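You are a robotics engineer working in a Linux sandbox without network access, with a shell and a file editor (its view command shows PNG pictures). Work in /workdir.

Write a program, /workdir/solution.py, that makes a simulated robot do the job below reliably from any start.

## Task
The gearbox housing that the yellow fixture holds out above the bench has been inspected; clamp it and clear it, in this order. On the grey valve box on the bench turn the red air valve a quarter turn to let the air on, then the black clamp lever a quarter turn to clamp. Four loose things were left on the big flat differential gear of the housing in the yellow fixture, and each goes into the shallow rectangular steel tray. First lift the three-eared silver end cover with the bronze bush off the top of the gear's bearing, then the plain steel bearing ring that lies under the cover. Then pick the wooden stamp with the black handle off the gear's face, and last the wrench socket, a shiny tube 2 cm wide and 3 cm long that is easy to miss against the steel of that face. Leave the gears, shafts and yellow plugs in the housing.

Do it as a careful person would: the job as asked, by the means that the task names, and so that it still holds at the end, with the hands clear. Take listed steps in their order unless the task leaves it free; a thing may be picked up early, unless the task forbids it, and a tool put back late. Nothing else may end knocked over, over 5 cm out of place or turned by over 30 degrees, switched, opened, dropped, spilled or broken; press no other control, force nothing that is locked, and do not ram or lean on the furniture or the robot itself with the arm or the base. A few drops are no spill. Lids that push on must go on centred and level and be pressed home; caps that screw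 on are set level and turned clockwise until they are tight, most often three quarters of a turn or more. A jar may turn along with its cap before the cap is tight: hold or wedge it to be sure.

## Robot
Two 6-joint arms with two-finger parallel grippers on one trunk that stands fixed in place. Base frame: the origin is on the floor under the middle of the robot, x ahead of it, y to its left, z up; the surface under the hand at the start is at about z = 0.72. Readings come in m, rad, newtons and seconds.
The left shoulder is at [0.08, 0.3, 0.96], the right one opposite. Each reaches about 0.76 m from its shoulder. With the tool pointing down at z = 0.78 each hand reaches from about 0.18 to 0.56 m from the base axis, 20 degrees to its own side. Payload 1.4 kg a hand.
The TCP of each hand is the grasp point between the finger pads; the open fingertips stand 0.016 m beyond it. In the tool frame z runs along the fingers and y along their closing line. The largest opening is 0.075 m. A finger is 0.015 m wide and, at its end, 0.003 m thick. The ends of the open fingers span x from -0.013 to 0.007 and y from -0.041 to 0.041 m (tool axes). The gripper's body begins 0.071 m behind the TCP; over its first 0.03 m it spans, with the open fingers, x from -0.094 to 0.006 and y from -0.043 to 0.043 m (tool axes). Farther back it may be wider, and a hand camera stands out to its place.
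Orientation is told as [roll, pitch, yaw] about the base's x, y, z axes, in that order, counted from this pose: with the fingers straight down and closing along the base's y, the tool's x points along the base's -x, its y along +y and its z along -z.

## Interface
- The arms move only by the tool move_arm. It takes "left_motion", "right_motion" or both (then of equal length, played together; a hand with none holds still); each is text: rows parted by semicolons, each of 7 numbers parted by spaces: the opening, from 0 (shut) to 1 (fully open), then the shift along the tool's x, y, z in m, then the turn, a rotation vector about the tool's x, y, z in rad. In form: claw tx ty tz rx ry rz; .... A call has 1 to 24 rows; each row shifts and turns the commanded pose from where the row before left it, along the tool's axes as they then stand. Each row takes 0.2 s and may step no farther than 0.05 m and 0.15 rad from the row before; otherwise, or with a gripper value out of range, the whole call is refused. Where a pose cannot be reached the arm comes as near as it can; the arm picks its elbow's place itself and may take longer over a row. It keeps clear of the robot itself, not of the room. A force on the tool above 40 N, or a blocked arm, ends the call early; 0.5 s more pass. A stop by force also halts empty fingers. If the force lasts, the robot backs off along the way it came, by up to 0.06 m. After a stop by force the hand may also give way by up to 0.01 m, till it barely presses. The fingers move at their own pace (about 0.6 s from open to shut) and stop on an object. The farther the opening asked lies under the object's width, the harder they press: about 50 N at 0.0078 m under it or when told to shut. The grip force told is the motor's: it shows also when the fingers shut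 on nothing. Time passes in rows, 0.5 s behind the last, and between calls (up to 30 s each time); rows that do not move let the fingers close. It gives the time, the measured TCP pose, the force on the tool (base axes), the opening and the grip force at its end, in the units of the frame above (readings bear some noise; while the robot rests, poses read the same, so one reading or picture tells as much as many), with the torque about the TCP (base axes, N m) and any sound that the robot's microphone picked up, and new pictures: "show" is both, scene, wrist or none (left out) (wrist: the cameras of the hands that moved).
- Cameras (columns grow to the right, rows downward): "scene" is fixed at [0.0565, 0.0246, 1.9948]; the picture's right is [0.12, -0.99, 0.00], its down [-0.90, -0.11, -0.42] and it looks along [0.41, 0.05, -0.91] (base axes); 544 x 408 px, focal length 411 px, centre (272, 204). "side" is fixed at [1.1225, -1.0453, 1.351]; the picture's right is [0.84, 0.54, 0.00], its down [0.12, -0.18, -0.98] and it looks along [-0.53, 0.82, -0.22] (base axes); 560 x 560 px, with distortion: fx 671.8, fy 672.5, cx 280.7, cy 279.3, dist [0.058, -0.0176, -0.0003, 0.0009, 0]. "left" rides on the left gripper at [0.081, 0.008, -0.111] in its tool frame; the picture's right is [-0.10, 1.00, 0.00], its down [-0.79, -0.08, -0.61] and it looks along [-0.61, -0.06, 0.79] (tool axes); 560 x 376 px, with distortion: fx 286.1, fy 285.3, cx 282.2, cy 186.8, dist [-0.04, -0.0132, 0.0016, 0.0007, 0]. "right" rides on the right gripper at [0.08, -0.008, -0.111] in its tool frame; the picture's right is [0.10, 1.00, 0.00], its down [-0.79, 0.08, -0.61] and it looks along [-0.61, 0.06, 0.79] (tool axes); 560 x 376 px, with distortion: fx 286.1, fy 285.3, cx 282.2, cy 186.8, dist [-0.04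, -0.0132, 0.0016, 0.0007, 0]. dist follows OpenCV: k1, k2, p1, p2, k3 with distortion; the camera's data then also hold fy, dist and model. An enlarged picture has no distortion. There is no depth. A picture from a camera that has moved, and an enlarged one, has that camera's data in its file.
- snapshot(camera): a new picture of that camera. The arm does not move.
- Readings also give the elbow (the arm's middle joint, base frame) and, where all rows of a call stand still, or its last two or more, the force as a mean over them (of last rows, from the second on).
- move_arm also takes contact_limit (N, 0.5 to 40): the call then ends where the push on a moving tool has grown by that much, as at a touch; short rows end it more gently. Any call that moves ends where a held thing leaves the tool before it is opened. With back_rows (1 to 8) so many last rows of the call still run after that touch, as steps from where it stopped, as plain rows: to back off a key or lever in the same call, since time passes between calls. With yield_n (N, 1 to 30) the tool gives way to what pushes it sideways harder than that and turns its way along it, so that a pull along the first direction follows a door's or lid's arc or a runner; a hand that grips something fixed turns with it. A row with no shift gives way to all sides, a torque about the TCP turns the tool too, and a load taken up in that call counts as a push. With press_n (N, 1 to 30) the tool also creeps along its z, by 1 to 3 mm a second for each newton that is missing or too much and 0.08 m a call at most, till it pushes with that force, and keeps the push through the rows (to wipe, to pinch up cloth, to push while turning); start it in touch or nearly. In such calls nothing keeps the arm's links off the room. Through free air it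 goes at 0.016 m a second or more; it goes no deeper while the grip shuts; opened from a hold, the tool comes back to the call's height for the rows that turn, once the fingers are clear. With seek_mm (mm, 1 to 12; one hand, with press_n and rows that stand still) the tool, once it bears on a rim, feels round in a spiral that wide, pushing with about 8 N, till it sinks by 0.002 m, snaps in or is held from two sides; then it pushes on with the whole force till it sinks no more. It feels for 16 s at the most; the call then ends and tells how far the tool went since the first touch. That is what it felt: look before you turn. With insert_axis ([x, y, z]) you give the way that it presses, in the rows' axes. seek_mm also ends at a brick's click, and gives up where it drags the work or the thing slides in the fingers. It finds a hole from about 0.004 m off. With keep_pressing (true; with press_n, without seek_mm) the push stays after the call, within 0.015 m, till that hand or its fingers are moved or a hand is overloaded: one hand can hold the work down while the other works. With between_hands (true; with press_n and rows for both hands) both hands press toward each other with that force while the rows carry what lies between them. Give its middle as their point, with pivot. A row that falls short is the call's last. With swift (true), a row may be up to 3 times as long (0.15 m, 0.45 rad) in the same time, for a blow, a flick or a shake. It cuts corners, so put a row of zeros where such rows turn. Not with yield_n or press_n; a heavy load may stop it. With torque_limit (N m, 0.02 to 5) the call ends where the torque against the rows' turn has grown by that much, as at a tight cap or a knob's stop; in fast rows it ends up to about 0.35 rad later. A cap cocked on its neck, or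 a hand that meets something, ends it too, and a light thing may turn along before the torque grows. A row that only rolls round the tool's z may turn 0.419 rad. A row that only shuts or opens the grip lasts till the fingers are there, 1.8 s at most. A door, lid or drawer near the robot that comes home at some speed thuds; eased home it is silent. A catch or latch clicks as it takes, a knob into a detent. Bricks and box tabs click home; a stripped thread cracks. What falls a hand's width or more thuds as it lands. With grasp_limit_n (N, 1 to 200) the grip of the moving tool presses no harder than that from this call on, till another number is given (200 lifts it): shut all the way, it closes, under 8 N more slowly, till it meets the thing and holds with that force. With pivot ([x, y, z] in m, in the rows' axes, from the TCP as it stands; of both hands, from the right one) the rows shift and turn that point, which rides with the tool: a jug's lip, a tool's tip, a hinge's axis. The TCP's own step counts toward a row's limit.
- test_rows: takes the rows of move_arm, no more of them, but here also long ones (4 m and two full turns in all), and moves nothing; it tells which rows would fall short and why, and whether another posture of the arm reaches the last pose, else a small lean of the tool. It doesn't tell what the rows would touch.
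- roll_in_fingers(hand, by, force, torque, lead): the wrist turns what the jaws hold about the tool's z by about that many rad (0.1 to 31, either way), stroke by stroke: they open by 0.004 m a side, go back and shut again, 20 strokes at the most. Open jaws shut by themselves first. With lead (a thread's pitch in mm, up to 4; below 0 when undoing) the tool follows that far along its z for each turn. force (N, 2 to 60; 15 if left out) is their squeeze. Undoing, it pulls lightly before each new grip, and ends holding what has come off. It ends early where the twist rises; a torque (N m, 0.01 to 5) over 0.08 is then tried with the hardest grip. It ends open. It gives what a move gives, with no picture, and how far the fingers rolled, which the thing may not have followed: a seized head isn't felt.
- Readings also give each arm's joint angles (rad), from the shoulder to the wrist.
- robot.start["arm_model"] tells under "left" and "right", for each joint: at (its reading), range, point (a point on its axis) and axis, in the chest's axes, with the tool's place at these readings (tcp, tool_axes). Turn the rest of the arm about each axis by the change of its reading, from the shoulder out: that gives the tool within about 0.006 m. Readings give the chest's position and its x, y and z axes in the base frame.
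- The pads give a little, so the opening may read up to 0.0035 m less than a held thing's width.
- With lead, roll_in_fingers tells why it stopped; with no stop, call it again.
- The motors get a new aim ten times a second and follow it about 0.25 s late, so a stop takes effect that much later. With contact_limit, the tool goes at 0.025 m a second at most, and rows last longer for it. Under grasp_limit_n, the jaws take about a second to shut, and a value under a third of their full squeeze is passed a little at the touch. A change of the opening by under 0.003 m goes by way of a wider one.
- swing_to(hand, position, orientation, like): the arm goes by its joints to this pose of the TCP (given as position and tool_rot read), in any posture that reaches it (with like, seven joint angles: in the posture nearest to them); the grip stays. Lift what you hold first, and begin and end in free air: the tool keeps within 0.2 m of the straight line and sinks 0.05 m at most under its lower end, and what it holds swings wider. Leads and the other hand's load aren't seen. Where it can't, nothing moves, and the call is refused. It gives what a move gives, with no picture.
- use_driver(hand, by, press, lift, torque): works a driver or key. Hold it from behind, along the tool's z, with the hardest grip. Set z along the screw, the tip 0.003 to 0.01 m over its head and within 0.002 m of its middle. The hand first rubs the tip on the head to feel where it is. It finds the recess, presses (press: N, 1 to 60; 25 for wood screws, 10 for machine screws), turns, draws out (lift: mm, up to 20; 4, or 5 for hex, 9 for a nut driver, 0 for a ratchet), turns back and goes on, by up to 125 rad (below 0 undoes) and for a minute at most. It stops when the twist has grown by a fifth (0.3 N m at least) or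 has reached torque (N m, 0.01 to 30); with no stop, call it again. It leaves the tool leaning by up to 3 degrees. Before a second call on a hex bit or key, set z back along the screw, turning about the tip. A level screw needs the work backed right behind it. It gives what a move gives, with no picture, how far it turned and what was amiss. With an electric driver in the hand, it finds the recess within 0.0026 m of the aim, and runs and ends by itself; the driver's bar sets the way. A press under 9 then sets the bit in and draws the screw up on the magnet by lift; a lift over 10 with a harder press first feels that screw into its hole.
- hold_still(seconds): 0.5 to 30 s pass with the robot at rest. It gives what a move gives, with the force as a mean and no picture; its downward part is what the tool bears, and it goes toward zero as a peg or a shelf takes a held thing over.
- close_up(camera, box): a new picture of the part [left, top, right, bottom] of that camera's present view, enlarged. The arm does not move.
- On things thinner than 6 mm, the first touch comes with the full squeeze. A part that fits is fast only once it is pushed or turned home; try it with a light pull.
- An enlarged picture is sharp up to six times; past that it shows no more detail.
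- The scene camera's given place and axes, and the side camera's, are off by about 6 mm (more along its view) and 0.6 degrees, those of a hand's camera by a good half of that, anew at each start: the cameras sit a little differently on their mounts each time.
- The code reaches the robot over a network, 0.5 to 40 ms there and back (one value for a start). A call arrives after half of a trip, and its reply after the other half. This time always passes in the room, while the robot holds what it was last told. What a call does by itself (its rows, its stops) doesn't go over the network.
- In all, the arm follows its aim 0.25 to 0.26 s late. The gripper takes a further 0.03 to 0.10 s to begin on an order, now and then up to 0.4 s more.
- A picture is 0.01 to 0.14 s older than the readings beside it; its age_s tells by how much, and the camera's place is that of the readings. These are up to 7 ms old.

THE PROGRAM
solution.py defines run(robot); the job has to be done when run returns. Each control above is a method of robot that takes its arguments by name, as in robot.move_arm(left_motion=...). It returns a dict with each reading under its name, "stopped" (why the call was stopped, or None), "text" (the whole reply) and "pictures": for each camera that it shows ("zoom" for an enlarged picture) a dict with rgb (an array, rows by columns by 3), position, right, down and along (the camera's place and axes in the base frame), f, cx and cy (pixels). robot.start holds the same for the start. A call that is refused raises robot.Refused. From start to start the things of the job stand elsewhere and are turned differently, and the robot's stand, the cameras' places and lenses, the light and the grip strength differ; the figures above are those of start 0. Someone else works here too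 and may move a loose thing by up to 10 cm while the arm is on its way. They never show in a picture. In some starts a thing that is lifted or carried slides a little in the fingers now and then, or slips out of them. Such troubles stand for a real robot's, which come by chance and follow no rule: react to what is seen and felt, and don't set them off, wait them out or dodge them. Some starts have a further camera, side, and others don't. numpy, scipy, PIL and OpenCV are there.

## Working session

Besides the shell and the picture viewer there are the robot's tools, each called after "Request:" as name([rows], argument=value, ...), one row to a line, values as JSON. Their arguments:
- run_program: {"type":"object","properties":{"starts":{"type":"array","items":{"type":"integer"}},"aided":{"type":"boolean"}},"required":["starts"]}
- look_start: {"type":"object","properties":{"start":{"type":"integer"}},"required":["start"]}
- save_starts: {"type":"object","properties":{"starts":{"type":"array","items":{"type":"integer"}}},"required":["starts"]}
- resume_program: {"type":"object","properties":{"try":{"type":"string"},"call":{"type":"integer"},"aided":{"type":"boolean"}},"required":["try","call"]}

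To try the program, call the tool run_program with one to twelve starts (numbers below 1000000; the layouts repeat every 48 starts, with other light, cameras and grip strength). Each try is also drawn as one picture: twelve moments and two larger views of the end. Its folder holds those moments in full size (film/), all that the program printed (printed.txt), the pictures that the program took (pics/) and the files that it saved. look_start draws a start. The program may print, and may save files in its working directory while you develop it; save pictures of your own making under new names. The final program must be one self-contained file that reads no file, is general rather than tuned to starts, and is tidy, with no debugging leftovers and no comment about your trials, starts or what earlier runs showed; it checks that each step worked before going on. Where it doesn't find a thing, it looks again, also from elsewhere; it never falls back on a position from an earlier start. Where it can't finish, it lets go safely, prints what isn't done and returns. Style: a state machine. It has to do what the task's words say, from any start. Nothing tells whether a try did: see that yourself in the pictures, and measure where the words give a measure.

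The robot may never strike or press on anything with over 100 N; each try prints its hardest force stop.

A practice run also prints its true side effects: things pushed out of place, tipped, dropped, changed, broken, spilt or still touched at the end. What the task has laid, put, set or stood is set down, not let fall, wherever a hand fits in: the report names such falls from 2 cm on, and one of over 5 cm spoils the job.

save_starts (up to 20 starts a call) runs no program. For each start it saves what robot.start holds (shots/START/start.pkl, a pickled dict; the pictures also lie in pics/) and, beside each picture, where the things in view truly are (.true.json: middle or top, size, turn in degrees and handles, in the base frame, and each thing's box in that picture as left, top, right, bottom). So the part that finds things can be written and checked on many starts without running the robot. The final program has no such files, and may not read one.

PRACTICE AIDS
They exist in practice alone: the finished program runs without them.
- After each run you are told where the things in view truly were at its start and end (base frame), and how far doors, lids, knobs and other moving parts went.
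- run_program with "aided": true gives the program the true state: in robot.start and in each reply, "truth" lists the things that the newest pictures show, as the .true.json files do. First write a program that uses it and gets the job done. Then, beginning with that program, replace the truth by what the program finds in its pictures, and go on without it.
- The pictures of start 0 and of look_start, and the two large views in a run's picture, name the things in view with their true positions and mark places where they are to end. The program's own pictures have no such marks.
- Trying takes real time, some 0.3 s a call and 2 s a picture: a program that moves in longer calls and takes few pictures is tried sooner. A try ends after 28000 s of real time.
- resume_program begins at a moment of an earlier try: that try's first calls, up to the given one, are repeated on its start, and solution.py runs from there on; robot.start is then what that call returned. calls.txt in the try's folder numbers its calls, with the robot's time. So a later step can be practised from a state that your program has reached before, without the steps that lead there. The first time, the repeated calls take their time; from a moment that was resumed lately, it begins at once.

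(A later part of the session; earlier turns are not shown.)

```bash
cd /workdir; cat src/30_vision.py
```

```text
# ---------------------------------------------------------------- pictures and model fitting

class View:
    """A picture without distortion, and the pinhole camera that took it."""

    def __init__(self, picture):
        self.eye = np.array(picture['position'], float)
        self.axes = squared(np.stack([picture[k] for k in ('right', 'down', 'along')], 1))
        self.f = float(picture['f'])
        self.centre = np.array([picture['cx'], picture['cy']]) - 0.5
        self.rgb = np.ascontiguousarray(picture['rgb'])
        self.size = np.array(self.rgb.shape[1::-1])
        if picture.get('dist') is not None:
            ideal = np.array([[self.f, 0, self.centre[0]], [0, self.f, self.centre[1]], [0, 0, 1]])
            real = ideal.copy()
            real[1, 1] = picture.get('fy', self.f)
            maps = cv2.initUndistortRectifyMap(real, np.array(picture['dist'], float), None, ideal,
                                               tuple(self.size), cv2.CV_32FC1)
            self.rgb = cv2.remap(self.rgb, *maps, cv2.INTER_CUBIC, borderMode=cv2.BORDER_REPLICATE)
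        self.tone = np.log(self.rgb.astype(np.float32) + 15)
        self.tone -= np.median(self.tone - self.tone.mean(2, keepdims=True), axis=(0, 1)) + np.median(self.tone)
        self.maps = {}

    def placed(self, pose):
        view = copy.copy(self)
        view.eye, view.axes = pose
        return view

    def pixels(self, points):
        local = (points - self.eye) @ self.axes
        return self.centre + self.f * local[..., :2] / np.maximum(local[..., 2:], 1e-3)

    def on_plane(self, pixels, z):
        rays = np.concatenate([(pixels - self.centre) / self.f, np.ones_like(pixels[..., :1])], -1) @ self.axes.T
        return self.eye + rays * (z - self.eye[2]) / rays[..., 2:]

    def shows(self, points, border=2):
        pixels = self.pixels(points)
        return ((pixels > border) & (pixels < self.size - 1 - border)).all(-1)

    def edge_map(self, blur):
        """Edge strength, evened out over the picture, as a vector at twice the edge's angle."""
        if blur not in self.maps:
            tone = cv2.GaussianBlur(self.tone, (0, 0), 1.0)
            du, dv = cv2.Sobel(tone, -1, 1, 0) / 8, cv2.Sobel(tone, -1, 0, 1) / 8
            power = (du * du + dv * dv).mean(2)
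            scale = cv2.GaussianBlur(power, (0, 0), 2.5) + 0.5 * power + 0.012 ** 2
            field = np.dstack([(dv * dv - du * du).mean(2) / scale, (-2 * du * dv).mean(2) / scale])
            self.maps[blur] = cv2.GaussianBlur(field, (0, 0), blur) if blur else field
        return self.maps[blur]

    def tint_map(self, tint):
        """From 0 to 1: how much each pixel has that colour."""
        if tint not in self.maps:
            red, green, blue = cv2.split(cv2.GaussianBlur(self.tone, (0, 0), 0.7))
            self.maps[tint] = {
                'tan': np.exp(-((red - green - 0.19) / 0.12) ** 2 - ((green - blue - 0.42) / 0.24) ** 2),
                'red': np.clip((red - green - np.abs(green - blue) - 0.15) / 0.3, 0, 1),
                'black': np.clip((-np.maximum(red, blue) - 0.15) / 0.5, 0, 1)}[tint]
        return self.maps[tint]


class Sketch:
    """What a view would show of some things, to be scored for many trial moves of them at once."""

    def __init__(self, view, things, others=(), border=4, most=600):
        pairs, tints, spots = map(np.concatenate, zip(*(thing.sketch(view, 2.5) for thing in things)))
        free = view.shows(pairs[:, 0], border)
        for thing in (*things, *others):
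            free[free] = ~thing.hides(pairs[free, 0], view.eye)
        _, apart = np.unique(view.pixels(pairs[free, 0]) // 3 @ [1, 10000], return_index=True)
        kept = np.nonzero(free)[0][np.sort(apart)][::len(apart) // most + 1]
        self.view, self.pairs = view, pairs[kept]
        self.spots = {tint: spots[kept][tints[kept] == tint] for tint in sorted(set(tints[kept]) - {None})}

    def scores(self, turns, shifts, blur=0):
        """Edge and tint scores when the things' points p go to turn @ p + shift."""
        view = self.view
        matrices = np.float32(view.axes.T @ turns)
        offsets = np.float32((shifts - view.eye) @ view.axes)[..., None]

        def project(points):
            local = matrices @ np.float32(points.T) + offsets
            scale = np.float32(view.f) / np.maximum(local[:, 2], 1e-3)
            return local[:, 0] * scale + np.float32(view.centre[0]), local[:, 1] * scale + np.float32(view.centre[1])

        if not len(self.pairs):
            return np.zeros((2, len(turns)))
        (u, v), (du, dv) = project(self.pairs[:, 0]), project(self.pairs[:, 1])
        du, dv = du - u, dv - v
        field = cv2.remap(view.edge_map(blur), u, v, cv2.INTER_LINEAR)
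        edges = (field[..., 0] * (du * du - dv * dv) + field[..., 1] * 2 * du * dv) / (du * du + dv * dv + 1e-9)
        tints = [cv2.remap(view.tint_map(tint), *project(spots), cv2.INTER_LINEAR).mean(1)
                 for tint, spots in self.spots.items()]
        return np.array([edges.mean(1), np.mean(tints, axis=0) if tints else np.zeros(len(turns))])

    def information(self, pivot):
        """How firmly the edges pin down a shift and a turn about the pivot: an inverse covariance."""
        points = self.pairs[:, 0]
        pixels = self.view.pixels(points)
        across = (self.view.pixels(self.pairs[:, 1]) - pixels)[:, ::-1] * [1, -1]
        across /= np.linalg.norm(across, axis=1, keepdims=True) + 1e-9
        moves = [*np.eye(3), *(np.cross(axis, points - pivot) for axis in np.eye(3))]
        slopes = np.array([((self.view.pixels(points + 1e-5 * move) - pixels) * across).sum(1) for move in moves]) * 1e5
        return 5 * slopes @ slopes.T / len(points)


class Fit:
    """The rigid move of sketched things that their views bear out best, found by differential evolution.

    The move is a shift (m) and a turn (rad) about the pivot; the columns of `spread` span the likely moves."""

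    def __init__(self, sketches, pivot, spread, samples=2000, pull=0.02, allowed=None):
        self.sketches, self.pivot, self.spread = sketches, np.array(pivot, float), np.array(spread, float)
        self.pull, self.allowed, self.free = pull, allowed, self.spread.any(axis=0)
        random = np.random.default_rng(0)
        pool = random.uniform(-1, 1, (samples, 6))
        if allowed:
            pool = pool[allowed(self.pivot + pool @ self.spread[:3].T)]
        merits = np.concatenate([self.merits(part, 2.5) for part in np.array_split(pool, samples // 500 + 1)])
        size = 120 if samples > 1000 else 50
        pool = pool[np.argsort(-merits)[:size]]
        for blur, rounds, leaders in ((2.5, 12, size // 2), (1.2, 12, size // 4), (0, 22, size // 10)):
            merits = self.merits(pool, blur)
            for _ in range(rounds):
                leader = pool[random.choice(np.argsort(-merits)[:leaders], size)]
                stride = random.uniform(0.2, 0.9, (size, 1))
                near = np.argsort(np.linalg.norm((leader[:, None] - pool) * self.free, axis=2), axis=1)
                a, b = pool[near[np.arange(size), random.integers(0, size // 4, (2, size))]]
                trials = leader + stride * (a - b) + random.normal(0, 0.004 * (blur + 0.3), (size, 6))
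                trials = np.clip(trials, -1.5, 1.5)
                gains = self.merits(trials, blur)
                better = gains > merits
                pool[better], merits[better] = trials[better], gains[better]
        best = pool[merits.argmax()][None]
        self.move = self.spread @ best[0]
        (self.turn,), (self.shift,) = self.moves(best)
        self.edges, self.tint = np.mean([s.scores(*self.moves(best))[:, 0] for s in sketches], axis=0)

    def moves(self, trials):
        turns = Rotation.from_rotvec(trials @ self.spread[3:].T).as_matrix()
        return turns, self.pivot - turns @ self.pivot + trials @ self.spread[:3].T

    def merits(self, trials, blur):
        edges, tints = np.mean([s.scores(*self.moves(trials), blur) for s in self.sketches], axis=0)
        merits = edges + (0.05 + 0.1 * blur) * tints - self.pull * trials ** 2 @ self.free
        if self.allowed:
            merits -= ~self.allowed(self.pivot + trials @ self.spread[:3].T)
        return merits

    def carried(self, thing):
        return Thing(thing.shape, self.turn @ thing.at + self.shift, thing.yaw + bearing(self.turn[:, 0]))

    def undone(self, pose):
        """A camera's or hand's pose, moved the other way, so that the things may stay where they are."""
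        return Pose(self.shift, self.turn).inward(pose)


def seek(views, things, reach, swing=0.0, others=(), samples=2000, allowed=None):
    """The things, slid together by up to reach (m) and turned by up to swing (deg) to fit the views, and the fit."""
    for narrow in (False, True):
        spread = np.r_[np.broadcast_to(reach, 2), 0, 0, 0, math.radians(swing)]
        if narrow:
            spread = np.minimum(spread, [0.004, 0.004, 0, 0, 0, 0.08])
        sketches = [Sketch(view, things, others, *((4, 600) if narrow else (-999, 150))) for view in views]
        fit = Fit(sketches, things[0].at, np.diag(spread), 500 if narrow else samples, 0.005, allowed)
        things = [fit.carried(thing) for thing in things]
    return things, fit


def blobs(view, tint, z):
    """Where the patches of a tint lie, if they are at height z; the largest first."""
    _, _, stats, middles = cv2.connectedComponentsWithStats(np.uint8(view.tint_map(tint) > 0.5))
    areas = stats[1:, cv2.CC_STAT_AREA]
    return [view.on_plane(middles[1 + k], z) for k in np.argsort(-areas)[:8] if areas[k] >= 8]


def odd_spot(view, gear, others):
    """Where a small upright thing breaks the circles of the gear's turned face, and how clearly."""
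    radii = np.arange(0.057, 0.0895, 0.001)
    face = (gear.at + np.array([level(angle) for angle in np.arange(0, 360, 0.75)])[:, None] * radii[:, None]
            + UP * np.interp(radii, [0.062, 0.065], [0.0095, 0.0005])[:, None])
    tone = cv2.remap(cv2.GaussianBlur(view.tone, (0, 0), 0.8), np.float32(view.pixels(face)), None, cv2.INTER_LINEAR)
    steps = np.abs(2 * tone - np.roll(tone, 2, 0) - np.roll(tone, -2, 0)).mean(2)
    steps = np.clip(steps / np.maximum(np.median(steps, axis=0), np.median(steps) + 1e-4) - 2, 0, 4)
    face = face.reshape(-1, 3)
    hidden = np.any([thing.hides(face, view.eye) for thing in (gear, *others)], axis=0)
    steps[cv2.dilate(np.uint8(hidden).reshape(steps.shape), np.ones((9, 7))) > 0] = 0
    slopes, grid = (view.eye - face) / (view.eye - face)[:, 2:], np.arange(-0.1005, 0.101, 0.001)
    votes = [np.histogram2d(*(face - gear.at + slopes * (z - face[:, 2:])).T[:2], grid, weights=steps.ravel())[0]
             for z in gear.at[2] + np.linspace(0.004, 0.024, 5)]
    votes = cv2.GaussianBlur(np.mean(votes, axis=0), (0, 0), 5)
    return gear.at + np.r_[grid[list(np.unravel_index(votes.argmax(), votes.shape))] + 0.0005, 0], votes.max()
```

```bash
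cd /workdir; cat src/40_arm.py
```

```text
# ---------------------------------------------------------------- the arms

class Trouble(Exception):
    """A step did not work out."""


class Chain:
    """The joints of one arm, to tell beforehand which poses it reaches."""

    def __init__(self, start, side):
        model = start['arm_model'][side]
        chest, origin = np.array(start['chest axes'], float).T, np.array(start['chest position'], float)
        self.free = [k for k, (low, high) in enumerate(model['range']) if high > low]
        self.at = np.array(model['at'])[self.free]
        self.low, self.high = np.array(model['range'])[self.free].T + [[0.04], [-0.04]]
        self.points = np.array(model['point'])[self.free] @ chest.T + origin
        self.axes = np.array(model['axis'])[self.free] @ chest.T
        self.tool = Pose(chest @ model['tcp'] + origin, squared(chest @ np.array(model['tool_axes']).T))
        self.shoulder = self.points[1]

    def forward(self, angles):
        """The tool's pose and its Jacobian."""
        turn, shift, points, axes = np.eye(3), np.zeros(3), [], []
        for point, axis, change in zip(self.points, self.axes, angles - self.at):
            points.append(turn @ point + shift)
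            axes.append(turn @ axis)
            joint = rot(axis * change)
            turn, shift = turn @ joint, turn @ (point - joint @ point) + shift
        tool = Pose(turn @ self.tool.at + shift, turn @ self.tool.axes)
        return tool, np.vstack([np.cross(axes, tool.at - np.array(points)).T, np.transpose(axes)])

    def solve(self, pose, bend, slack=0.0):
        """The nearest joint readings with the elbow's at `bend` or more, and whether they give the pose."""
        angles, low, scale = self.at, np.r_[self.low[:2], bend, self.low[3:]], np.repeat([1, 0.2], 3)
        for _ in range(25):
            tool, jacobian = self.forward(angles + slack)
            miss = np.r_[pose.at - tool.at, cv2.Rodrigues(pose.axes @ tool.axes.T)[0].ravel()] * scale
            if np.linalg.norm(miss) < 5e-4:
                return angles, True
            jacobian *= scale[:, None]
            step = jacobian.T @ np.linalg.solve(jacobian @ jacobian.T + 1e-5 * np.eye(6), miss)
            angles = np.clip(angles + step / max(1, np.abs(step).max() / 0.4), low, self.high)
        return angles, False


class Belief:
    """A Kalman filter for how a hand truly stands at one site.

    It holds how far each joint is off its reading, and how far the site is off where the scene camera puts it."""
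    SPREAD = np.r_[np.radians([0.8, 0.8, 1.0, 4.0, 1.5, 1.2]), 0.007, 0.007, 0.005]
    DRIFT = np.r_[np.radians([0.07, 0.07, 0.1, 0.3, 0.25, 0.25]), 0.0005, 0.0005, 0.0005]

    def __init__(self):
        self.error, self.doubt, self.angles = np.zeros(9), np.diag(self.SPREAD ** 2), None

    def drift(self, angles):
        if self.angles is not None:
            self.doubt += np.diag(self.DRIFT ** 2) * (1 + 6 * np.linalg.norm(angles - self.angles))
        self.angles = angles

    def learn(self, jacobian, move, information):
        expected = jacobian @ self.doubt @ jacobian.T
        gain = self.doubt @ jacobian.T @ np.linalg.inv(expected)
        self.error += gain @ move
        self.doubt -= gain @ (expected - np.linalg.inv(np.linalg.inv(expected) + information)) @ gain.T


class Hand:
    """One arm. Its poses are true ones: the readings plus an error that the hand's camera measures."""

    def __init__(self, robot, side):
        self.robot, self.side, self.reply = robot, side, robot.start
        self.outward = 1 if side == 'left' else -1
        self.chain = Chain(robot.start, side)
        self.home = self.command = self.reading()
        self.claw, self.laden = 1.0, False
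        self.site, self.beliefs = None, collections.defaultdict(Belief)
        self.mount = self.find_mount(View(robot.start['pictures'][side]))

    def find_mount(self, view):
        """Where the camera sits on the hand, from its picture of the open fingers."""
        view = view.placed(self.reading().inward(Pose(view.eye, view.axes)))
        fit = Fit([Sketch(view, [Thing(OPEN_FINGERS, np.zeros(3))])], view.eye, 0.013 * np.eye(6), 3000)
        return fit.undone(Pose(view.eye, view.axes)) if fit.edges > 0.35 else Pose(view.eye, view.axes)

    def reading(self):
        turn = Rotation.from_euler('xyz', self.reply[self.side + '_tool_rot']).as_matrix()
        return Pose(np.array(self.reply[self.side + '_position'], float), turn @ TOOL_DOWN)

    def angles(self):
        return np.array(self.reply[self.side + '_joint angles'])[self.chain.free]

    def error_at(self, angles):
        """The tool's true pose at some joint readings, in the axes of the pose that is read there."""
        error = self.beliefs[self.site].error
        true = self.chain.forward(angles + error[:6])[0]
        return self.chain.forward(angles)[0].inward(Pose(true.at + error[6:], true.axes))

    def pose(self):
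        return self.reading().outward(self.error_at(self.angles()))

    def solve(self, pose):
        error = self.beliefs[self.site].error
        return self.chain.solve(Pose(pose.at - error[6:], pose.axes), 0.5, error[:6])

    def as_read(self, pose):
        return pose.outward(self.error_at(self.solve(pose)[0]).inward(Pose(np.zeros(3), np.eye(3))))

    def width(self):
        return self.reply[self.side + '_grip_width']

    def lag(self):
        return np.linalg.norm(self.command.at - self.reading().at)

    def force(self):
        return np.array(self.reply[self.side + '_contact_force'])

    def reaches(self, *poses):
        return all(self.solve(pose)[1] for pose in poses)

    def within_reach(self, command):
        """A commanded pose, with the fingers as much flatter as keeps the elbow from straightening."""
        poses = [Pose(command.at, command.axes @ rot([0, -tilt, 0])) for tilt in np.arange(0, 0.35, 0.01)]
        return next((pose for pose in poses if self.chain.solve(pose, 0.42)[1]), command)

    def heading_to(self, point):
        return bearing(point - self.chain.shoulder)

    def steepest(self, at, heading, dips):
        """The pose at a point with the first of the dips that the arm can take."""
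        poses = [Pose(at, attitude(heading, dip)) for dip in dips]
        return next((pose for pose in poses if self.reaches(pose)), poses[-1])

    def send(self, rows, **options):
        """Play rows. Gives how many of them ran, since a row that is out of reach ends the call."""
        text = '; '.join(' '.join('%.5f' % value for value in (self.claw, *row)) for row in rows)
        self.reply = self.robot.move_arm(**{self.side + '_motion': text}, **options)
        stopped, short = self.reply['stopped'], re.search(r'out of reach.*?row (\d+)', self.reply['text'])
        for row in rows:
            self.command = self.command.outward(Pose(row[:3], rot(row[3:])))
        sagging = self.laden and self.lag() < 0.06
        if stopped or short:
            self.command = self.reading()
        if stopped and not (sagging and 'blocked' in stopped):
            raise Trouble('the %s arm %s' % (self.side, stopped))
        return int(short[1]) if short else len(rows)

    def steps(self, goals, pace):
        """Poses on straight lines from the commanded one through the goals, starting and ending gently."""
        knots = [self.command, *goals]
        turns = [rotvec(a.axes.T @ b.axes) for a, b in zip(knots, goals)]
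        run = np.cumsum([0] + [max(np.linalg.norm(b.at - a.at), np.linalg.norm(turn) / 3, 1e-6)
                               for a, b, turn in zip(knots, goals, turns)])
        count = math.ceil(run[-1] / pace) + 1
        strides = np.minimum(np.minimum(np.arange(count), np.arange(count)[::-1]) + 1, 2)
        places = np.interp(np.cumsum(strides) / strides.sum() * run[-1], run, np.arange(len(knots)))
        return [Pose(knots[k].at + (place - k) * (knots[k + 1].at - knots[k].at),
                     knots[k].axes @ rot((place - k) * turns[k]))
                for place, k in zip(places, np.minimum(places.astype(int), len(turns) - 1))]

    def follow(self, goals, pace, lead=0.03, **options):
        """Go through the goals, leading the command by what the soft joints now trail it, up to lead (m)."""
        reading = self.reading()
        lag = np.r_[self.command.at - reading.at, rotvec(self.command.axes @ reading.axes.T)]
        lag *= min(1.0, lead / (np.linalg.norm(lag[:3]) + 1e-9))
        poses = self.steps([self.within_reach(Pose(goal.at + lag[:3], rot(lag[3:]) @ goal.axes))
                            for goal in map(self.as_read, goals)], pace)
        for _ in range(8):
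            rows = [before.inward(pose) for before, pose in zip([self.command, *poses], poses[:24])]
            poses = poses[self.send([np.r_[row.at, rotvec(row.axes)] for row in rows], **options):]
            if not poses:
                return
            poses = self.steps(poses[1:] or poses, pace)
        raise Trouble('the way is beyond the reach of the %s arm' % self.side)

    def travel(self, *goals, **options):
        self.follow(goals, 0.035, **options)

    def creep(self, *goals, **options):
        self.follow(goals, 0.008, **options)

    def miss(self, goal):
        return np.linalg.norm(goal.at - self.pose().at)

    def open_to(self, width, **options):
        self.claw = min(width / FULL_OPENING, 1.0)
        self.send(np.zeros((3, 6)), **options)

    def look(self):
        self.reply = self.robot.hold_still(seconds=0.5)
        picture = self.robot.snapshot(camera=self.side)['pictures'][self.side]
        return View(picture).placed(self.pose().outward(self.mount))

    def register(self, things, others=()):
        """Look at known things, which others may hide, and learn the hand's error from them. Gives the view."""
        view, belief = self.look(), self.beliefs[self.site]
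        first = belief.angles is None
        belief.drift(self.angles())
        jacobian = np.c_[self.chain.forward(self.angles())[1], np.eye(6, 3)]
        spread = 2.5 * np.linalg.cholesky(jacobian @ belief.doubt @ jacobian.T)
        start = pose = self.pose()
        for share, samples, border, most in ((1, 30000, -50, 200) if first else (1, 4000, -5, 200), (0.3, 1000, 4, 600)):
            sketch = Sketch(view.placed(pose.outward(self.mount)), things, others, border, most)
            fit = Fit([sketch], pose.at, share * spread, samples, 0.02 * share)
            pose = fit.undone(pose)
        if fit.edges < (0.24 if first else 0.2):
            del self.beliefs[self.site]
            raise Trouble('the %s hand does not recognise what is before it' % self.side)
        belief.learn(jacobian, np.r_[pose.at - start.at, rotvec(pose.axes @ start.axes.T)], sketch.information(pose.at))
        return view.placed(self.pose().outward(self.mount))

    def outline(self, opening):
        """Balls (centres in the tool's axes, radii) that stand for the fingers, the body and the camera."""
        balls = [(x, side * (opening * 500 + y), z, 1.5)
                 for z, upper, thick in FINGER_SECTIONS for side in (1, -1)
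                 for x, y in ((3.5, 1.5), (3.5, thick - 1.5), (upper / 2, thick - 1.5), (upper + 1.5, 1.5))]
        balls += [(x, y, z, 6) for x in (0, -45, -88) for y in (-50, -25, 0, 25, 50) for z in (-72, -100)]
        balls += [(-40, 0, z, 40) for z in (-140, -180, -220)]
        balls += [(x, 8 * self.outward, -115, radius) for x, radius in ((20, 9), (38, 9), (56, 9), (81, 15))]
        balls = np.array(balls) / 1000.0
        return balls[:, :3], balls[:, 3]

    def clearance(self, at, axes, opening, obstacles):
        """The least gap between the hand and the obstacles, for one tool position or many."""
        centres, radii = self.outline(opening)
        points = np.asarray(at)[..., None, :] + centres @ axes.T
        return np.min([(thing.distance(points) - radii).min(-1) for thing in obstacles], axis=0)
```

```bash
cd /workdir; cat src/50_job.py
```

```text
# ---------------------------------------------------------------- the job

class Lever(NamedTuple):
    name: str
    sense: int   # 1 if it is turned anticlockwise, -1 if clockwise
    stop: float  # where it points when turned, in degrees from the valve box's x axis


LEVERS = [Lever('red air valve', 1, 0), Lever('black clamp lever', -1, -90)]


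class Part:
    """A loose thing to be cleared, and how to hold it: all lengths in metres."""

    def __init__(self, name, shape, hold, opening, width, radius, corner):
        self.name, self.shape = name, shape
        self.hold = hold        # height above its foot at which the fingers cross its axis
        self.opening = opening  # of the jaws as they come in
        self.width = width      # of the jaws when they hold it
        self.radius = radius    # of the room it needs in the tray
        self.corner = corner    # of the tray that it goes to
        self.thing = None       # where it stands now
        self.done = False


class Job:
    """A state machine: each state does one step, checks it, and returns the next state."""

    def __init__(self, robot):
        self.robot = robot
        self.hands = [Hand(robot, 'left'), Hand(robot, 'right')]
        self.scene = View(robot.start['pictures']['scene'])
        self.cover = Part('end cover', COVER, 0.0165, 0.069, 0.054, 0.047, (1, 1))
        self.ring = Part('bearing ring', RING, 0.010, 0.075, 0.067, 0.035, (-1, -1))
        self.stamp = Part('stamp', STAMP, 0.052, 0.050, 0.024, 0.028, (1, -1))
        self.socket = Part('socket', SOCKET, 0.020, 0.042, 0.021, 0.012, (-1, 1))
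        self.parts = [self.cover, self.ring, self.stamp, self.socket]
        self.turned = []
        self.gear = self.box = self.tray = self.levers = None
        self.hand = self.turner = self.picker = self.grip = self.corners = None

    # ---- looking

    def overview(self):
        self.scene = View(self.robot.snapshot(camera='scene')['pictures']['scene'])
        return self.scene

    def close_up(self, point, radius):
        half = radius * self.scene.f / np.linalg.norm(point - self.scene.eye) * self.scene.size / self.scene.size[1]
        corner = np.clip(self.scene.pixels(point) - half, 0, self.scene.size - 2 * half)
        box = [int(value) for value in (*corner, *(corner + 2 * half))]
        return View(self.robot.close_up(camera='scene', box=box)['pictures']['zoom'])

    def find_box(self):
        found = []
        for blob in blobs(self.scene, 'red', BENCH_Z + BOX_HEIGHT + 0.025):
            box = Thing(VALVE_BOX, blob - UP * 0.025)
            things = [box, Thing(lever('red'), box.at, -90), Thing(lever('black'), box.world(BLACK_PIVOT))]
            found.append(seek([self.scene], things, 0.035, 100, samples=5000))
        things, fit = max(found, key=lambda pair: pair[1].edges, default=(None, None))
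        if not found or fit.edges < 0.3:
            raise Trouble('the valve box is not in sight')
        (self.box, *self.levers), _ = seek([self.close_up(things[0].world([0.02, -0.09, 0]), 0.16)], things, 0.008, 8)

    def find_gear(self):
        at = np.array([0.6, 0.0, FACE_Z])
        things = [Thing(GEAR, at), Thing(RING, at + UP * SEAT), Thing(COVER, at + UP * (SEAT + 0.016))]
        (gear, ring, cover), fit = seek([self.scene], things, (0.3, 0.6), samples=40000)
        if fit.edges < 0.2:
            raise Trouble('the gear is not in sight')
        view = self.close_up(gear.at, 0.17)
        (gear, self.ring.thing, self.cover.thing), _ = seek([view], [gear, ring, cover], 0.006, samples=1000)
        (housing,), _ = seek([view], [Thing(HOUSING, gear.at, self.box.yaw)], 0.002, 10, [gear], 1000)
        self.gear = Thing(GEAR + HOUSING, gear.at, housing.yaw)

    def find_tray(self):
        """Near where it was seen last, or else anywhere on the bench."""
        searches = [(self.tray, 0.12, 20000)] if self.tray else []
        for guess, reach, samples in searches + [(Thing(TRAY, [0.42, 0, BENCH_Z]), (0.3, 0.6), 100000)]:
            (tray,), fit = seek([self.scene], [guess], reach, 90, samples=samples)
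            if fit.edges > 0.3:
                return self.move_tray(tray)
        raise Trouble('the tray is not in sight')

    def move_tray(self, tray):
        """What lies in the tray has gone along with it."""
        if self.tray:
            tray.yaw = self.tray.yaw + wrap(2 * (tray.yaw - self.tray.yaw)) / 2
            for part in self.parts:
                if part.done:
                    part.thing = Thing(part.shape, tray.world(self.tray.local(part.thing.at)),
                                       part.thing.yaw + tray.yaw - self.tray.yaw)
        self.tray = tray

    def on_gear(self, *but):
        return [self.gear] + [p.thing for p in self.parts if p.thing and not p.done and p not in but]

    def find_on_gear(self, part, view):
        """Whether a close-up shows the part on the gear: where it was last, or else anywhere on the face."""
        others = self.on_gear(part, self.socket)
        if part is self.socket:
            at, clearness = odd_spot(view, self.gear, others[1:])
            part.thing = Thing(SOCKET, at)
            return clearness > 1.2

        def on_face(points):
            return np.abs(np.linalg.norm(points - self.gear.at, axis=1) - 0.078) < 0.016

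        guess = part.thing
        for _ in range(2):
            if guess:
                (thing,), fit = seek([view], [guess], 0.008, 15 * (part is self.stamp), others)
                if fit.edges > 0.36:
                    part.thing = thing
                    return True
            if part is self.stamp:
                (guess,), _ = seek([view], [Thing(STAMP, self.gear.at)], 0.094, 90, samples=200000, allowed=on_face)
        return False

    # ---- ways

    def part(self):
        return next((part for part in self.parts if not part.done), None)

    def before_gear(self, z):
        """A pose in the free column of air between the robot and the housing."""
        heading = self.picker.heading_to(self.gear.at)
        at = self.gear.at - level(heading) * np.interp(z, [1.15, 1.27], [0.26, 0.23])
        dip = np.interp(z, [0.93, 1.27], [60, 30])
        return self.picker.steepest(np.r_[at[:2], z], heading, dip + np.array([0, -4, 6, -8, 12, -12, -16]))

    def above_tray(self):
        heading = self.picker.heading_to(self.tray.at)
        return self.picker.steepest(self.tray.at - level(heading) * 0.02 + UP * 0.15, heading, (62, 56, 70, 50, 78, 44))

    def plan_grip(self, part):
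        """The reachable way to hold a part that leaves the most room round the fingers and the camera."""
        hand, middle = self.picker, part.thing.at + UP * part.hold
        straight, plans = hand.heading_to(middle), []
        for swing, short in itertools.product(range(-60, 61, 3), (SHORT - 0.002, SHORT + 0.002)):
            for dip in range(0, 46, 2):
                pose = Pose(middle, attitude(straight + swing, dip)).moved(back=short)
                if not hand.reaches(pose.moved(up=0.003)):
                    break
                way = np.array([pose.moved(back, back / 3).at for back in (0, 0.012, 0.024, 0.04)])
                gap = min(hand.clearance(way, pose.axes, part.opening, [thing]).min() for thing in self.on_gear(part))
                if gap > -0.003:
                    merit = min(gap, 0.008) - short + 1e-4 * dip + 7e-4 * min(dip, 12) - 5e-5 * abs(swing)
                    plans.append((merit, pose))
        if not plans:
            raise Trouble('there is no room to take the %s' % part.name)
        return max(plans, key=lambda plan: plan[0])[1]

    def plan_place(self, part):
        """The reachable pose, towards the part's corner of the tray, that leaves room round the part and the hand."""
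        hand, tray = self.picker, self.tray
        straight = hand.heading_to(tray.at)
        if self.corners is None:
            self.corners = np.sign(level(straight) @ spin(tray.yaw))[:2]
        laid = [Thing(TRAY_WALLS, tray.at, tray.yaw)] + [p.thing for p in self.parts if p.done]
        obstacles = laid + [self.box, *self.levers, SHOULDERS]
        spots = np.array([(x, y, TRAY_FLOOR) for x in np.arange(-0.06, 0.061, 0.006)
                          for y in np.arange(-0.08, 0.081, 0.008)])
        room = np.min([thing.distance(tray.world(spots) + UP * 0.005) for thing in laid], axis=0) - part.radius
        merits = np.minimum(room, 0.012) + 0.06 * spots[:, :2] @ (self.corners * part.corner)
        best = np.argsort(-merits)[:25]
        plans = []
        for swing, dip in itertools.product(range(-45, 46, 15), range(28, 85, 4)):
            axes = attitude(straight + swing, dip)
            centres, radii = hand.outline(part.opening)
            hang = -((centres + [0, 0, -SHORT]) @ axes[2] - radii)
            height = max(part.hold, hang[:-4].max())
            if height - hang[-4:].max() > 0.003:
                places = tray.world(spots[best]) + UP * height - axes[:, 2] * SHORT
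                gaps = hand.clearance(places, axes, part.opening, obstacles)
                plans += [(merit + min(gap, 0.008) - 2e-4 * dip - 3e-5 * abs(swing), Pose(at, axes))
                          for merit, gap, at in zip(merits[best], gaps, places)]
        for _, pose in sorted(plans, key=lambda plan: -plan[0])[:800]:
            if hand.reaches(pose, pose.moved(up=0.06)):
                return pose
        raise Trouble('the tray is out of reach')

    def holding(self, part):
        return abs(self.picker.width() - part.width) < 0.007

    # ---- states

    def survey(self):
        self.find_box()
        self.find_gear()
        self.find_tray()
        self.turner, self.picker = (min(self.hands, key=lambda hand: np.linalg.norm(hand.chain.shoulder - at))
                                    for at in (self.box.world(BLACK_PIVOT / 2), self.gear.at))
        return self.view_levers

    def above_levers(self):
        middle = self.box.world(BLACK_PIVOT / 2)
        heading = self.turner.heading_to(middle)
        return self.turner.steepest(middle - level(heading) * 0.08 + UP * 0.115, heading, (62, 58, 54, 50, 46, 42))

    def view_levers(self):
        """See how far the lever that is next has been turned."""
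        hand = self.hand = self.turner
        hand.site = 'levers'
        hand.claw = 0.0
        hand.travel(self.above_levers(), lead=0.0)
        view = hand.register([self.box])
        index = len(self.turned)
        home = Thing(self.levers[index].shape, self.levers[index].at, self.box.yaw + LEVERS[index].stop)
        (self.levers[index],), fit = seek([view], [home], 0.0, 95)
        if fit.tint < 0.3:
            raise Trouble('the %s is not in sight' % LEVERS[index].name)
        if abs(wrap(self.levers[index].yaw - home.yaw)) > 3:
            return self.turn_lever
        self.turned.append(LEVERS[index])
        return self.turn_lever if len(self.turned) < len(LEVERS) else self.leave_levers

    def turn_lever(self):
        """Push the next lever round to its stop with the shut fingers."""
        hand, handle, (_, sense, stop) = self.turner, self.levers[len(self.turned)], LEVERS[len(self.turned)]
        home = Thing(handle.shape, handle.at, self.box.yaw + stop)
        heading = hand.heading_to(handle.at)
        axes = hand.steepest(handle.at + level(heading) * 0.05 + UP * 0.05, heading, (66, 62, 58, 54, 50, 46)).axes
        angles = handle.yaw + sense * np.arange(-60, sense * wrap(home.yaw - handle.yaw) + 10, 2)
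        arc = np.array([handle.at + level(angle) * 0.046 + UP * 0.009 - axes[:, 2] * 0.013 for angle in angles])
        first = max(np.argmax(hand.clearance(arc, axes, 0.0, [handle]) < 0.010) - 1, 0)
        last = first + np.argmax(hand.clearance(arc[first:], axes, 0.0, [home]) < 0.0) + 3
        self.stroke([Pose(at, axes) for at in arc[first:last + 1]])
        return self.view_levers

    def stroke(self, way):
        """Push along a way until its end, a firm stop, or a lever that snaps free; then rise."""
        hand, places = self.turner, np.array([pose.at for pose in way])
        hand.travel(way[0].moved(up=0.065))
        hand.creep(way[0].moved(up=0.04))
        hand.creep(way[0])
        for _ in range(30):
            gaps = np.linalg.norm((places - hand.pose().at)[:, :2], axis=1)
            left = len(way) - 1 - gaps.argmin()
            if left == 0 or gaps.min() > 0.010 or hand.lag() > (0.028 if left < 12 else 0.088):
                break
            hand.creep(way[min(gaps.argmin() + 6, len(way) - 1)], lead=0.09)
        hand.creep(hand.pose(), lead=0.0)
        hand.travel(hand.pose().moved(up=0.06), lead=0.0)

    def leave_levers(self):
        hand = self.turner
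        heading = hand.outward * 50
        hand.site = None
        hand.claw = 1.0
        if hand is not self.picker:
            hand.travel(Pose(hand.chain.shoulder + level(heading) * 0.3 + UP * 0.02, attitude(heading, 80)))
        return self.view_gear

    def view_gear(self):
        """Rise before the housing and find the parts that are still on the gear."""
        hand = self.hand = self.picker
        part = self.part()
        low = [self.before_gear(z) for z in (0.95, 1.1) if hand.pose().at[2] < z + 0.03]
        hand.site = 'gear'
        hand.claw = part.opening / FULL_OPENING
        hand.travel(*low, self.before_gear(1.27))
        self.overview()
        above = self.close_up(self.gear.at, 0.13)
        for other in (self.ring, self.stamp, self.socket) if self.cover.done else (self.cover, self.stamp):
            if not other.done and not self.find_on_gear(other, above) and other is part:
                raise Trouble('the %s is not on the gear' % part.name)
        self.register_gear()
        return self.approach

    def register_gear(self):
        return self.picker.register(self.on_gear(self.socket), self.on_gear(self.cover, self.ring, self.stamp)[1:])

    def approach(self):
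        """Come near in stages, with the camera above the housing's rim, and look at each."""
        hand, part = self.picker, self.part()
        self.grip = self.plan_grip(part)
        for back in (0.09, 0.055, 0.034):
            pose = self.grip.moved(back, back / 3)
            hand.follow([pose.moved(up=max(FACE_Z + 0.004 - pose.point(hand.mount.at)[2], 0))], back / 4)
            view = self.register_gear()
            if part is not self.socket and seek([view], [part.thing], 0.002, 0, self.on_gear(part), 500)[1].edges < 0.17:
                raise Trouble('the %s is not where it was' % part.name)
        return self.close_in

    def close_in(self):
        """Slide the open fingers round the part. Small corrections stick in the joints, so a miss starts afresh."""
        hand = self.picker
        hand.creep(self.grip.moved(0.018, 0.006))
        hand.creep(self.grip)
        down, aside, ahead = self.grip.inward(hand.pose()).at
        if abs(down) < 0.004 and abs(aside) < 0.004 and ahead > -0.003:
            return self.take
        hand.creep(self.grip.moved(0.05, 0.017))
        hand.creep(self.grip.moved(0.034, 0.011))
        return self.close_in

    def take(self):
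        hand, part = self.picker, self.part()
        hand.open_to(0.0)
        if not self.holding(part):
            raise Trouble('the fingers did not get the %s' % part.name)
        hand.laden = True
        start = hand.pose()
        for _ in range(3):
            if hand.pose().at[2] < start.at[2] + 0.02:
                hand.creep(start.moved(0.006, 0.027))
        hand.travel(start.moved(0.06, 0.04), start.moved(0.11, 0.05), self.before_gear(1.27))
        return self.carry

    def carry(self):
        hand, part = self.picker, self.part()
        hand.site = 'tray'
        hand.travel(self.before_gear(1.1), self.before_gear(0.95))
        self.overview()
        self.find_tray()
        hand.travel(self.above_tray())
        hand.register([self.tray, self.box, *self.levers])
        if not self.holding(part):
            raise Trouble('the %s has left the fingers' % part.name)
        return self.lay_down

    def lay_down(self):
        """Lower the part until its edge is down, then let it swing flat in a light grip."""
        hand, part = self.picker, self.part()
        place = self.plan_place(part)
        edge = part.radius * math.sin(math.radians(abs(dip_of(place.axes) - dip_of(self.grip.axes))))
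        hand.travel(place.moved(up=0.08))
        hand.register([self.tray, self.box, *self.levers])
        hand.creep(place.moved(up=0.06))
        hand.creep(place.moved(up=edge + 0.028))
        hand.creep(place.moved(up=edge))
        hand.creep(place, lead=0.0, grasp_limit_n=6)
        hand.laden = False
        hand.open_to(part.opening, grasp_limit_n=200)
        hand.creep(place.moved(back=0.01, up=0.035), lead=0.0)
        hand.travel(place.moved(back=0.03, up=0.09), self.above_tray())
        middle = place.point([0, 0, SHORT])
        turned = bearing(place.axes[:, 2]) - bearing(self.grip.axes[:, 2])
        guess = Thing(part.shape, np.r_[middle[:2], BENCH_Z + TRAY_FLOOR], part.thing.yaw + turned)
        view = hand.register([self.tray, self.box, *self.levers])
        (part.thing,), fit = seek([view], [guess], 0.03, 30 * (part is self.stamp))
        part.done = True
        return self.view_gear if self.part() else self.withdraw

    def withdraw(self):
        self.picker.site = None
        self.picker.claw = 1.0
        self.picker.travel(self.before_gear(0.95))

    def recover(self):
        """Back out of whatever the hand was at, and take the job up from what is left of it."""
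        hand = self.hand
        if self.picker is None:
            return self.survey
        if hand.site == 'gear' and np.linalg.norm((hand.pose().at - self.gear.at)[:2]) < 0.15:
            if not self.holding(self.part()):
                hand.open_to(self.part().opening)
            hand.creep(hand.pose().moved(0.02, 0.01), hand.pose().moved(0.08, 0.03), lead=0.0)
        elif hand.pose().at[2] < 0.85:
            hand.creep(hand.pose().moved(up=0.07), lead=0.0)
        if len(self.turned) < len(LEVERS):
            return self.view_levers
        hand.laden = self.part() and self.holding(self.part())
        return self.carry if hand.laden else self.view_gear

    def run(self):
        state, visits = self.survey, collections.Counter()
        while state:
            step = state.__name__, len(self.turned), self.part()
            visits[step] += 1
            if visits[step] > 6:
                break
            try:
                state = state()
            except (Trouble, self.robot.Refused) as trouble:
                print('Setback: %s.' % trouble)
                state = self.recover
        for left in [*LEVERS[len(self.turned):], *(part for part in self.parts if not part.done)]:
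            print('Not done: the %s.' % left.name)


def run(robot):
    Job(robot).run()
```

```bash
cd /workdir; cat dev/debug.py; cat mk.sh; cat dev/ed.py dev/sh.py; ls runs | tail -20; ls runs/024_start4
```

```text
# ================================================================ development logging
import time as _time, traceback as _tb
np.set_printoptions(suppress=True, linewidth=220, precision=1)
_S = {'n': 0, 'truth': {}, 't0': _time.time(), 'job': None, 'sim': 0}
_NAMES = {id(COVER): 'bearing end cover', id(RING): 'bearing outer ring', id(STAMP): 'inspection stamp', id(SOCKET): 'socket', id(TRAY): 'steel drip tray'}

def _log(*a):
    with open('log.txt', 'a') as f: print('[%5.1f]' % _S['sim'], *a, file=f)
    if a[0] in ('  SOUND',) or a[0].startswith('END'): print('[%5.1f]' % _S['sim'], *[str(x)[:150] for x in a])

def _save(view, things, tag, others=()):
    _S['n'] += 1
    s = 2 if view.size[0] == 560 else 1.5
    im = cv2.resize(view.rgb, None, fx=s, fy=s, interpolation=cv2.INTER_CUBIC)
    for u, v in np.rint((view.pixels(Sketch(view, things, others, 0, 3000).pairs[:, 0]) + .5) * s - .5).astype(int):
        im[v, max(u - 1, 0):u + 1] = (255, 0, 0)
    if view.size[0] == 560: im = im[::-1, ::-1].copy()
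    cv2.putText(im, '%d %s' % (_S['n'], tag), (6, im.shape[0] - 8), 0, 0.7, (255, 255, 0), 2)
    cv2.imwrite('d%03d.jpg' % _S['n'], im[..., ::-1])
    return _S['n']

_fit = Fit.__init__
def _f(self, *a, **k):
    _fit(self, *a, **k); _S['fit'] = self
Fit.__init__ = _f

_seek = seek
def seek(views, things, *a, **k):
    out, fit = _seek(views, things, *a, **k)
    name = _NAMES.get(id(things[0].shape), 'other%d' % len(things[0].shape))
    n = [_save(v, out, name) for v in views if v.size[0] == 560 or v.f > 600]
    _log('  seek', name, n, 'at', out[0].at[:2] * 1000, 'yaw %.0f' % out[0].yaw, 'moved', (out[0].at - things[0].at)[:2] * 1000, 'e %.2f t %.2f' % (fit.edges, fit.tint))
    return out, fit

import pickle as _pk
_look = Hand.look
def _l(self):
    v = _look(self); _S['look'] = v; return v
Hand.look = _l
_odd = odd_spot
def odd_spot(*a):
    out = _odd(*a); _log('  odd_spot', out[0] * 1000, '%.2f' % out[1]); return out
_reg = Hand.register
def _err(h):
    p, r = h.pose(), h.reading()
    return (p.at - r.at) * 1000, np.degrees(rotvec(r.axes.T @ p.axes))
def _r(self, things, *a, **k):
    prior = copy.deepcopy(self.beliefs[self.site]); view = None
    try:
        view = _reg(self, things, *a, **k)
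    finally:
        f = _S['fit']; v = f.sketches[0].view; v = v.placed(f.undone(Pose(v.eye, v.axes)))
        n = _save(v, things, 'reg %s %.2f' % (self.site, f.edges))
        now = _err(self); post = self.beliefs[self.site]; self.beliefs[self.site] = prior; old = _err(self); self.beliefs[self.site] = post
        _log('  register', self.site, n, 'e %.2f' % f.edges, 'off', now[0], now[1], 'change', now[0] - old[0], now[1] - old[1], 'q', np.degrees(post.error[:6]), post.error[6:] * 1000)
        names = {id(globals()[k]): k for k in ('COVER', 'RING', 'STAMP', 'SOCKET', 'TRAY', 'VALVE_BOX')}
        _pk.dump(dict(n=n, site=self.site, side=self.side, jpg=cv2.imencode('.png', v.rgb)[1], f=v.f, centre=v.centre, eye=v.eye, axes=v.axes, mount=tuple(self.mount), laden=bool(self.laden),
                      reply={k: x for k, x in self.reply.items() if k.startswith(self.side)}, e=f.edges, truth=_S.get('raw'),
                      things=[(names.get(id(t.shape), 'gear' if len(t.shape) > 9 else t.shape[0].tint), t.at, t.yaw) for t in things]), open('look%03d.pkl' % n, 'wb'))
    return view
Hand.register = _r

_follow = Hand.follow
def _s(self, goals, pace, *a, **k):
    _follow(self, goals, pace, *a, **k)
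    _log('  move', goals[-1].at * 1000, 'dip %.0f' % dip_of(goals[-1].axes), 'miss', (goals[-1].at - self.pose().at) * 1000, 'lag', (self.command.at - self.reading().at) * 1000, 'w %.1f' % (self.width() * 1000), 'elbow', self.reply[self.side + '_joint angles'][3])
Hand.follow = _s

_send = Hand.send
def _se(self, rows, **k):
    try: return _send(self, rows, **k)
    finally:
        _S['sim'] = self.reply['time_s']; _S.setdefault('trace', []).append(0)
        if 'heard:' in self.reply['text']: _log('  heard', re.search('heard:.*', self.reply['text'])[0])
        if self.reply['stopped']: _log('  STOP', self.reply['stopped'])
        if 'out of reach' in self.reply['text']: _log('  STOP', re.search('out of reach.*', self.reply['text'])[0][40:])
        _r = self.reading()
        with open('moves.txt', 'a') as f: print('[%5.1f]' % _S['sim'], self.side, len(rows), 'cmd', self.command.at * 1000, 'read-cmd', (_r.at - self.command.at) * 1000, np.degrees(rotvec(_r.axes @ self.command.axes.T)), 'F', self.force(), 'w %.1f' % (self.width() * 1000), np.round(self.reply[self.side + '_joint angles'], 2).tolist(), repr([l for l in self.reply['text'].split('\n') if not l.startswith(('left_', 'right_', 'chest', 'time_s', 'left joints', 'right joints'))]), file=f)
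        if not np.any(rows): _log('  jaws', self.claw, self.width(), 'F', self.force())
Hand.send = _se

class _Robot:
    def __init__(self, r): self._r = r
    def __getattr__(self, k):
        f = getattr(self._r, k)
        if k not in ('snapshot', 'close_up'): return f
        def g(**kw):
            out = f(**kw)
            _S['raw'] = out.get('truth')
            for t in out.get('truth') or []:
                if t['name'] in list(_NAMES.values()) + ['red air valve', 'black clamp lever']:
                    c = np.array(t['centre']); old = _S['truth'].get(t['name'])
                    if old is None or np.linalg.norm(c - old) > 0.0015:
                        _log('    TRUTH', t['name'], c * 1000, t.get('yaw'), t.get('foot_top_z')); _S['truth'][t['name']] = c
            return out
        return g

def _wrap(name):
    f = getattr(Job, name)
    def g(self, *a):
        if not name.startswith('plan'): _log('STATE', name, getattr(self.part(), 'name', ''), 'real %.0f' % (_time.time() - _S['t0']))
        try: out = f(self, *a)
        except Trouble as e:
            _log('TROUBLE', e); raise
        if name.startswith('plan') and isinstance(out, Pose):
            obs = self.on_gear(a[0]) if name == 'plan_grip' else [Thing(TRAY_WALLS, self.tray.at, self.tray.yaw), self.box, SHOULDERS] + [p.thing for p in self.parts if p.done]
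            _log('  ' + name, out.at * 1000, 'heading %.0f dip %.0f' % (bearing(out.axes[:, 2]), -math.degrees(math.asin(out.axes[2, 2]))), 'gap %.1f' % (1000 * self.picker.clearance(out.at, out.axes, a[0].opening, obs)), 'local', self.tray.local(out.at) * 1000 if name == 'plan_place' else '')
        return out
    g.__name__ = name
    setattr(Job, name, g)
import inspect as _inspect
for _n, _m in list(vars(Job).items()):
    if _n.startswith('plan') or _n in ('survey', 'turn_lever', 'leave_levers', 'view_gear', 'approach', 'take', 'carry', 'lay_down', 'withdraw', 'recover', 'search', 'check_tray', 'fetch', 'give_up', 'check_lever', 'view_tray', 'view_levers', 'check_laid', 'inspect', 'let_go', 'close_in'): _wrap(_n)

_run = run
def run(robot):
    try: _run(_Robot(robot))
    except Trouble: pass
    except Exception: print(_tb.format_exc()[-500:]); _log(_tb.format_exc())
    _log('END real %.0f' % (_time.time() - _S['t0']))
#!/bin/sh
cd /workdir
if [ "$1" = final ]; then cat src/*.py > solution.py; else cat src/*.py dev/debug.py > solution.py; fi
python -m py_compile solution.py && wc -l solution.py
def sub(f,a,b):
    f='/workdir/src/'+{'g':'10_geometry.py','s':'20_shapes.py','v':'30_vision.py','a':'40_arm.py','j':'50_job.py'}.get(f,f)
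    s=open(f).read(); assert s.count(a)==1,(f,a,s.count(a)); open(f,'w').write(s.replace(a,b))
def between(f,a,z,b):
    f='/workdir/src/'+{'g':'10_geometry.py','s':'20_shapes.py','v':'30_vision.py','a':'40_arm.py','j':'50_job.py'}.get(f,f)
    s=open(f).read(); assert s.count(a)==1,(f,a,s.count(a)); i=s.index(a); k=s.index(z,i+1); open(f,'w').write(s[:i]+b+s[k:])
import sys,cv2,glob,numpy as np
from util import sheet
run=sys.argv[1]; ns=[int(a) for a in sys.argv[2].split(',')]; cols=int(sys.argv[3]) if len(sys.argv)>3 else 3; sc=float(sys.argv[4]) if len(sys.argv)>4 else 0.55
d=glob.glob(f'/workdir/runs/{run}')[0]
ims=[cv2.resize(cv2.imread(glob.glob(f'{d}/**/d{n:03d}.jpg',recursive=True)[0]),None,fx=sc,fy=sc,interpolation=cv2.INTER_AREA) for n in ns]
sheet(ims,cols,'/tmp/v/a.png',rgb=False)
013_start8
014_start8
015_start8
016_start8
017_start15
017_start3
017_start4
017_start8
018_start15
019_start0
019_start15
020_start0
020_start15
021_start4
022_start4
023_start4
023_start8
024_start0
024_start4
024_start8
calls.txt
d001.jpg
d002.jpg
d003.jpg
d004.jpg
d005.jpg
d006.jpg
d007.jpg
d008.jpg
d009.jpg
d010.jpg
d011.jpg
d012.jpg
d013.jpg
d014.jpg
d015.jpg
d016.jpg
d017.jpg
d018.jpg
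d019.jpg
d020.jpg
d021.jpg
film
film.png
log.txt
look004.pkl
look006.pkl
look008.pkl
look010.pkl
look015.pkl
look016.pkl
look018.pkl
look020.pkl
moves.txt
pics
printed.txt
solution.py
```

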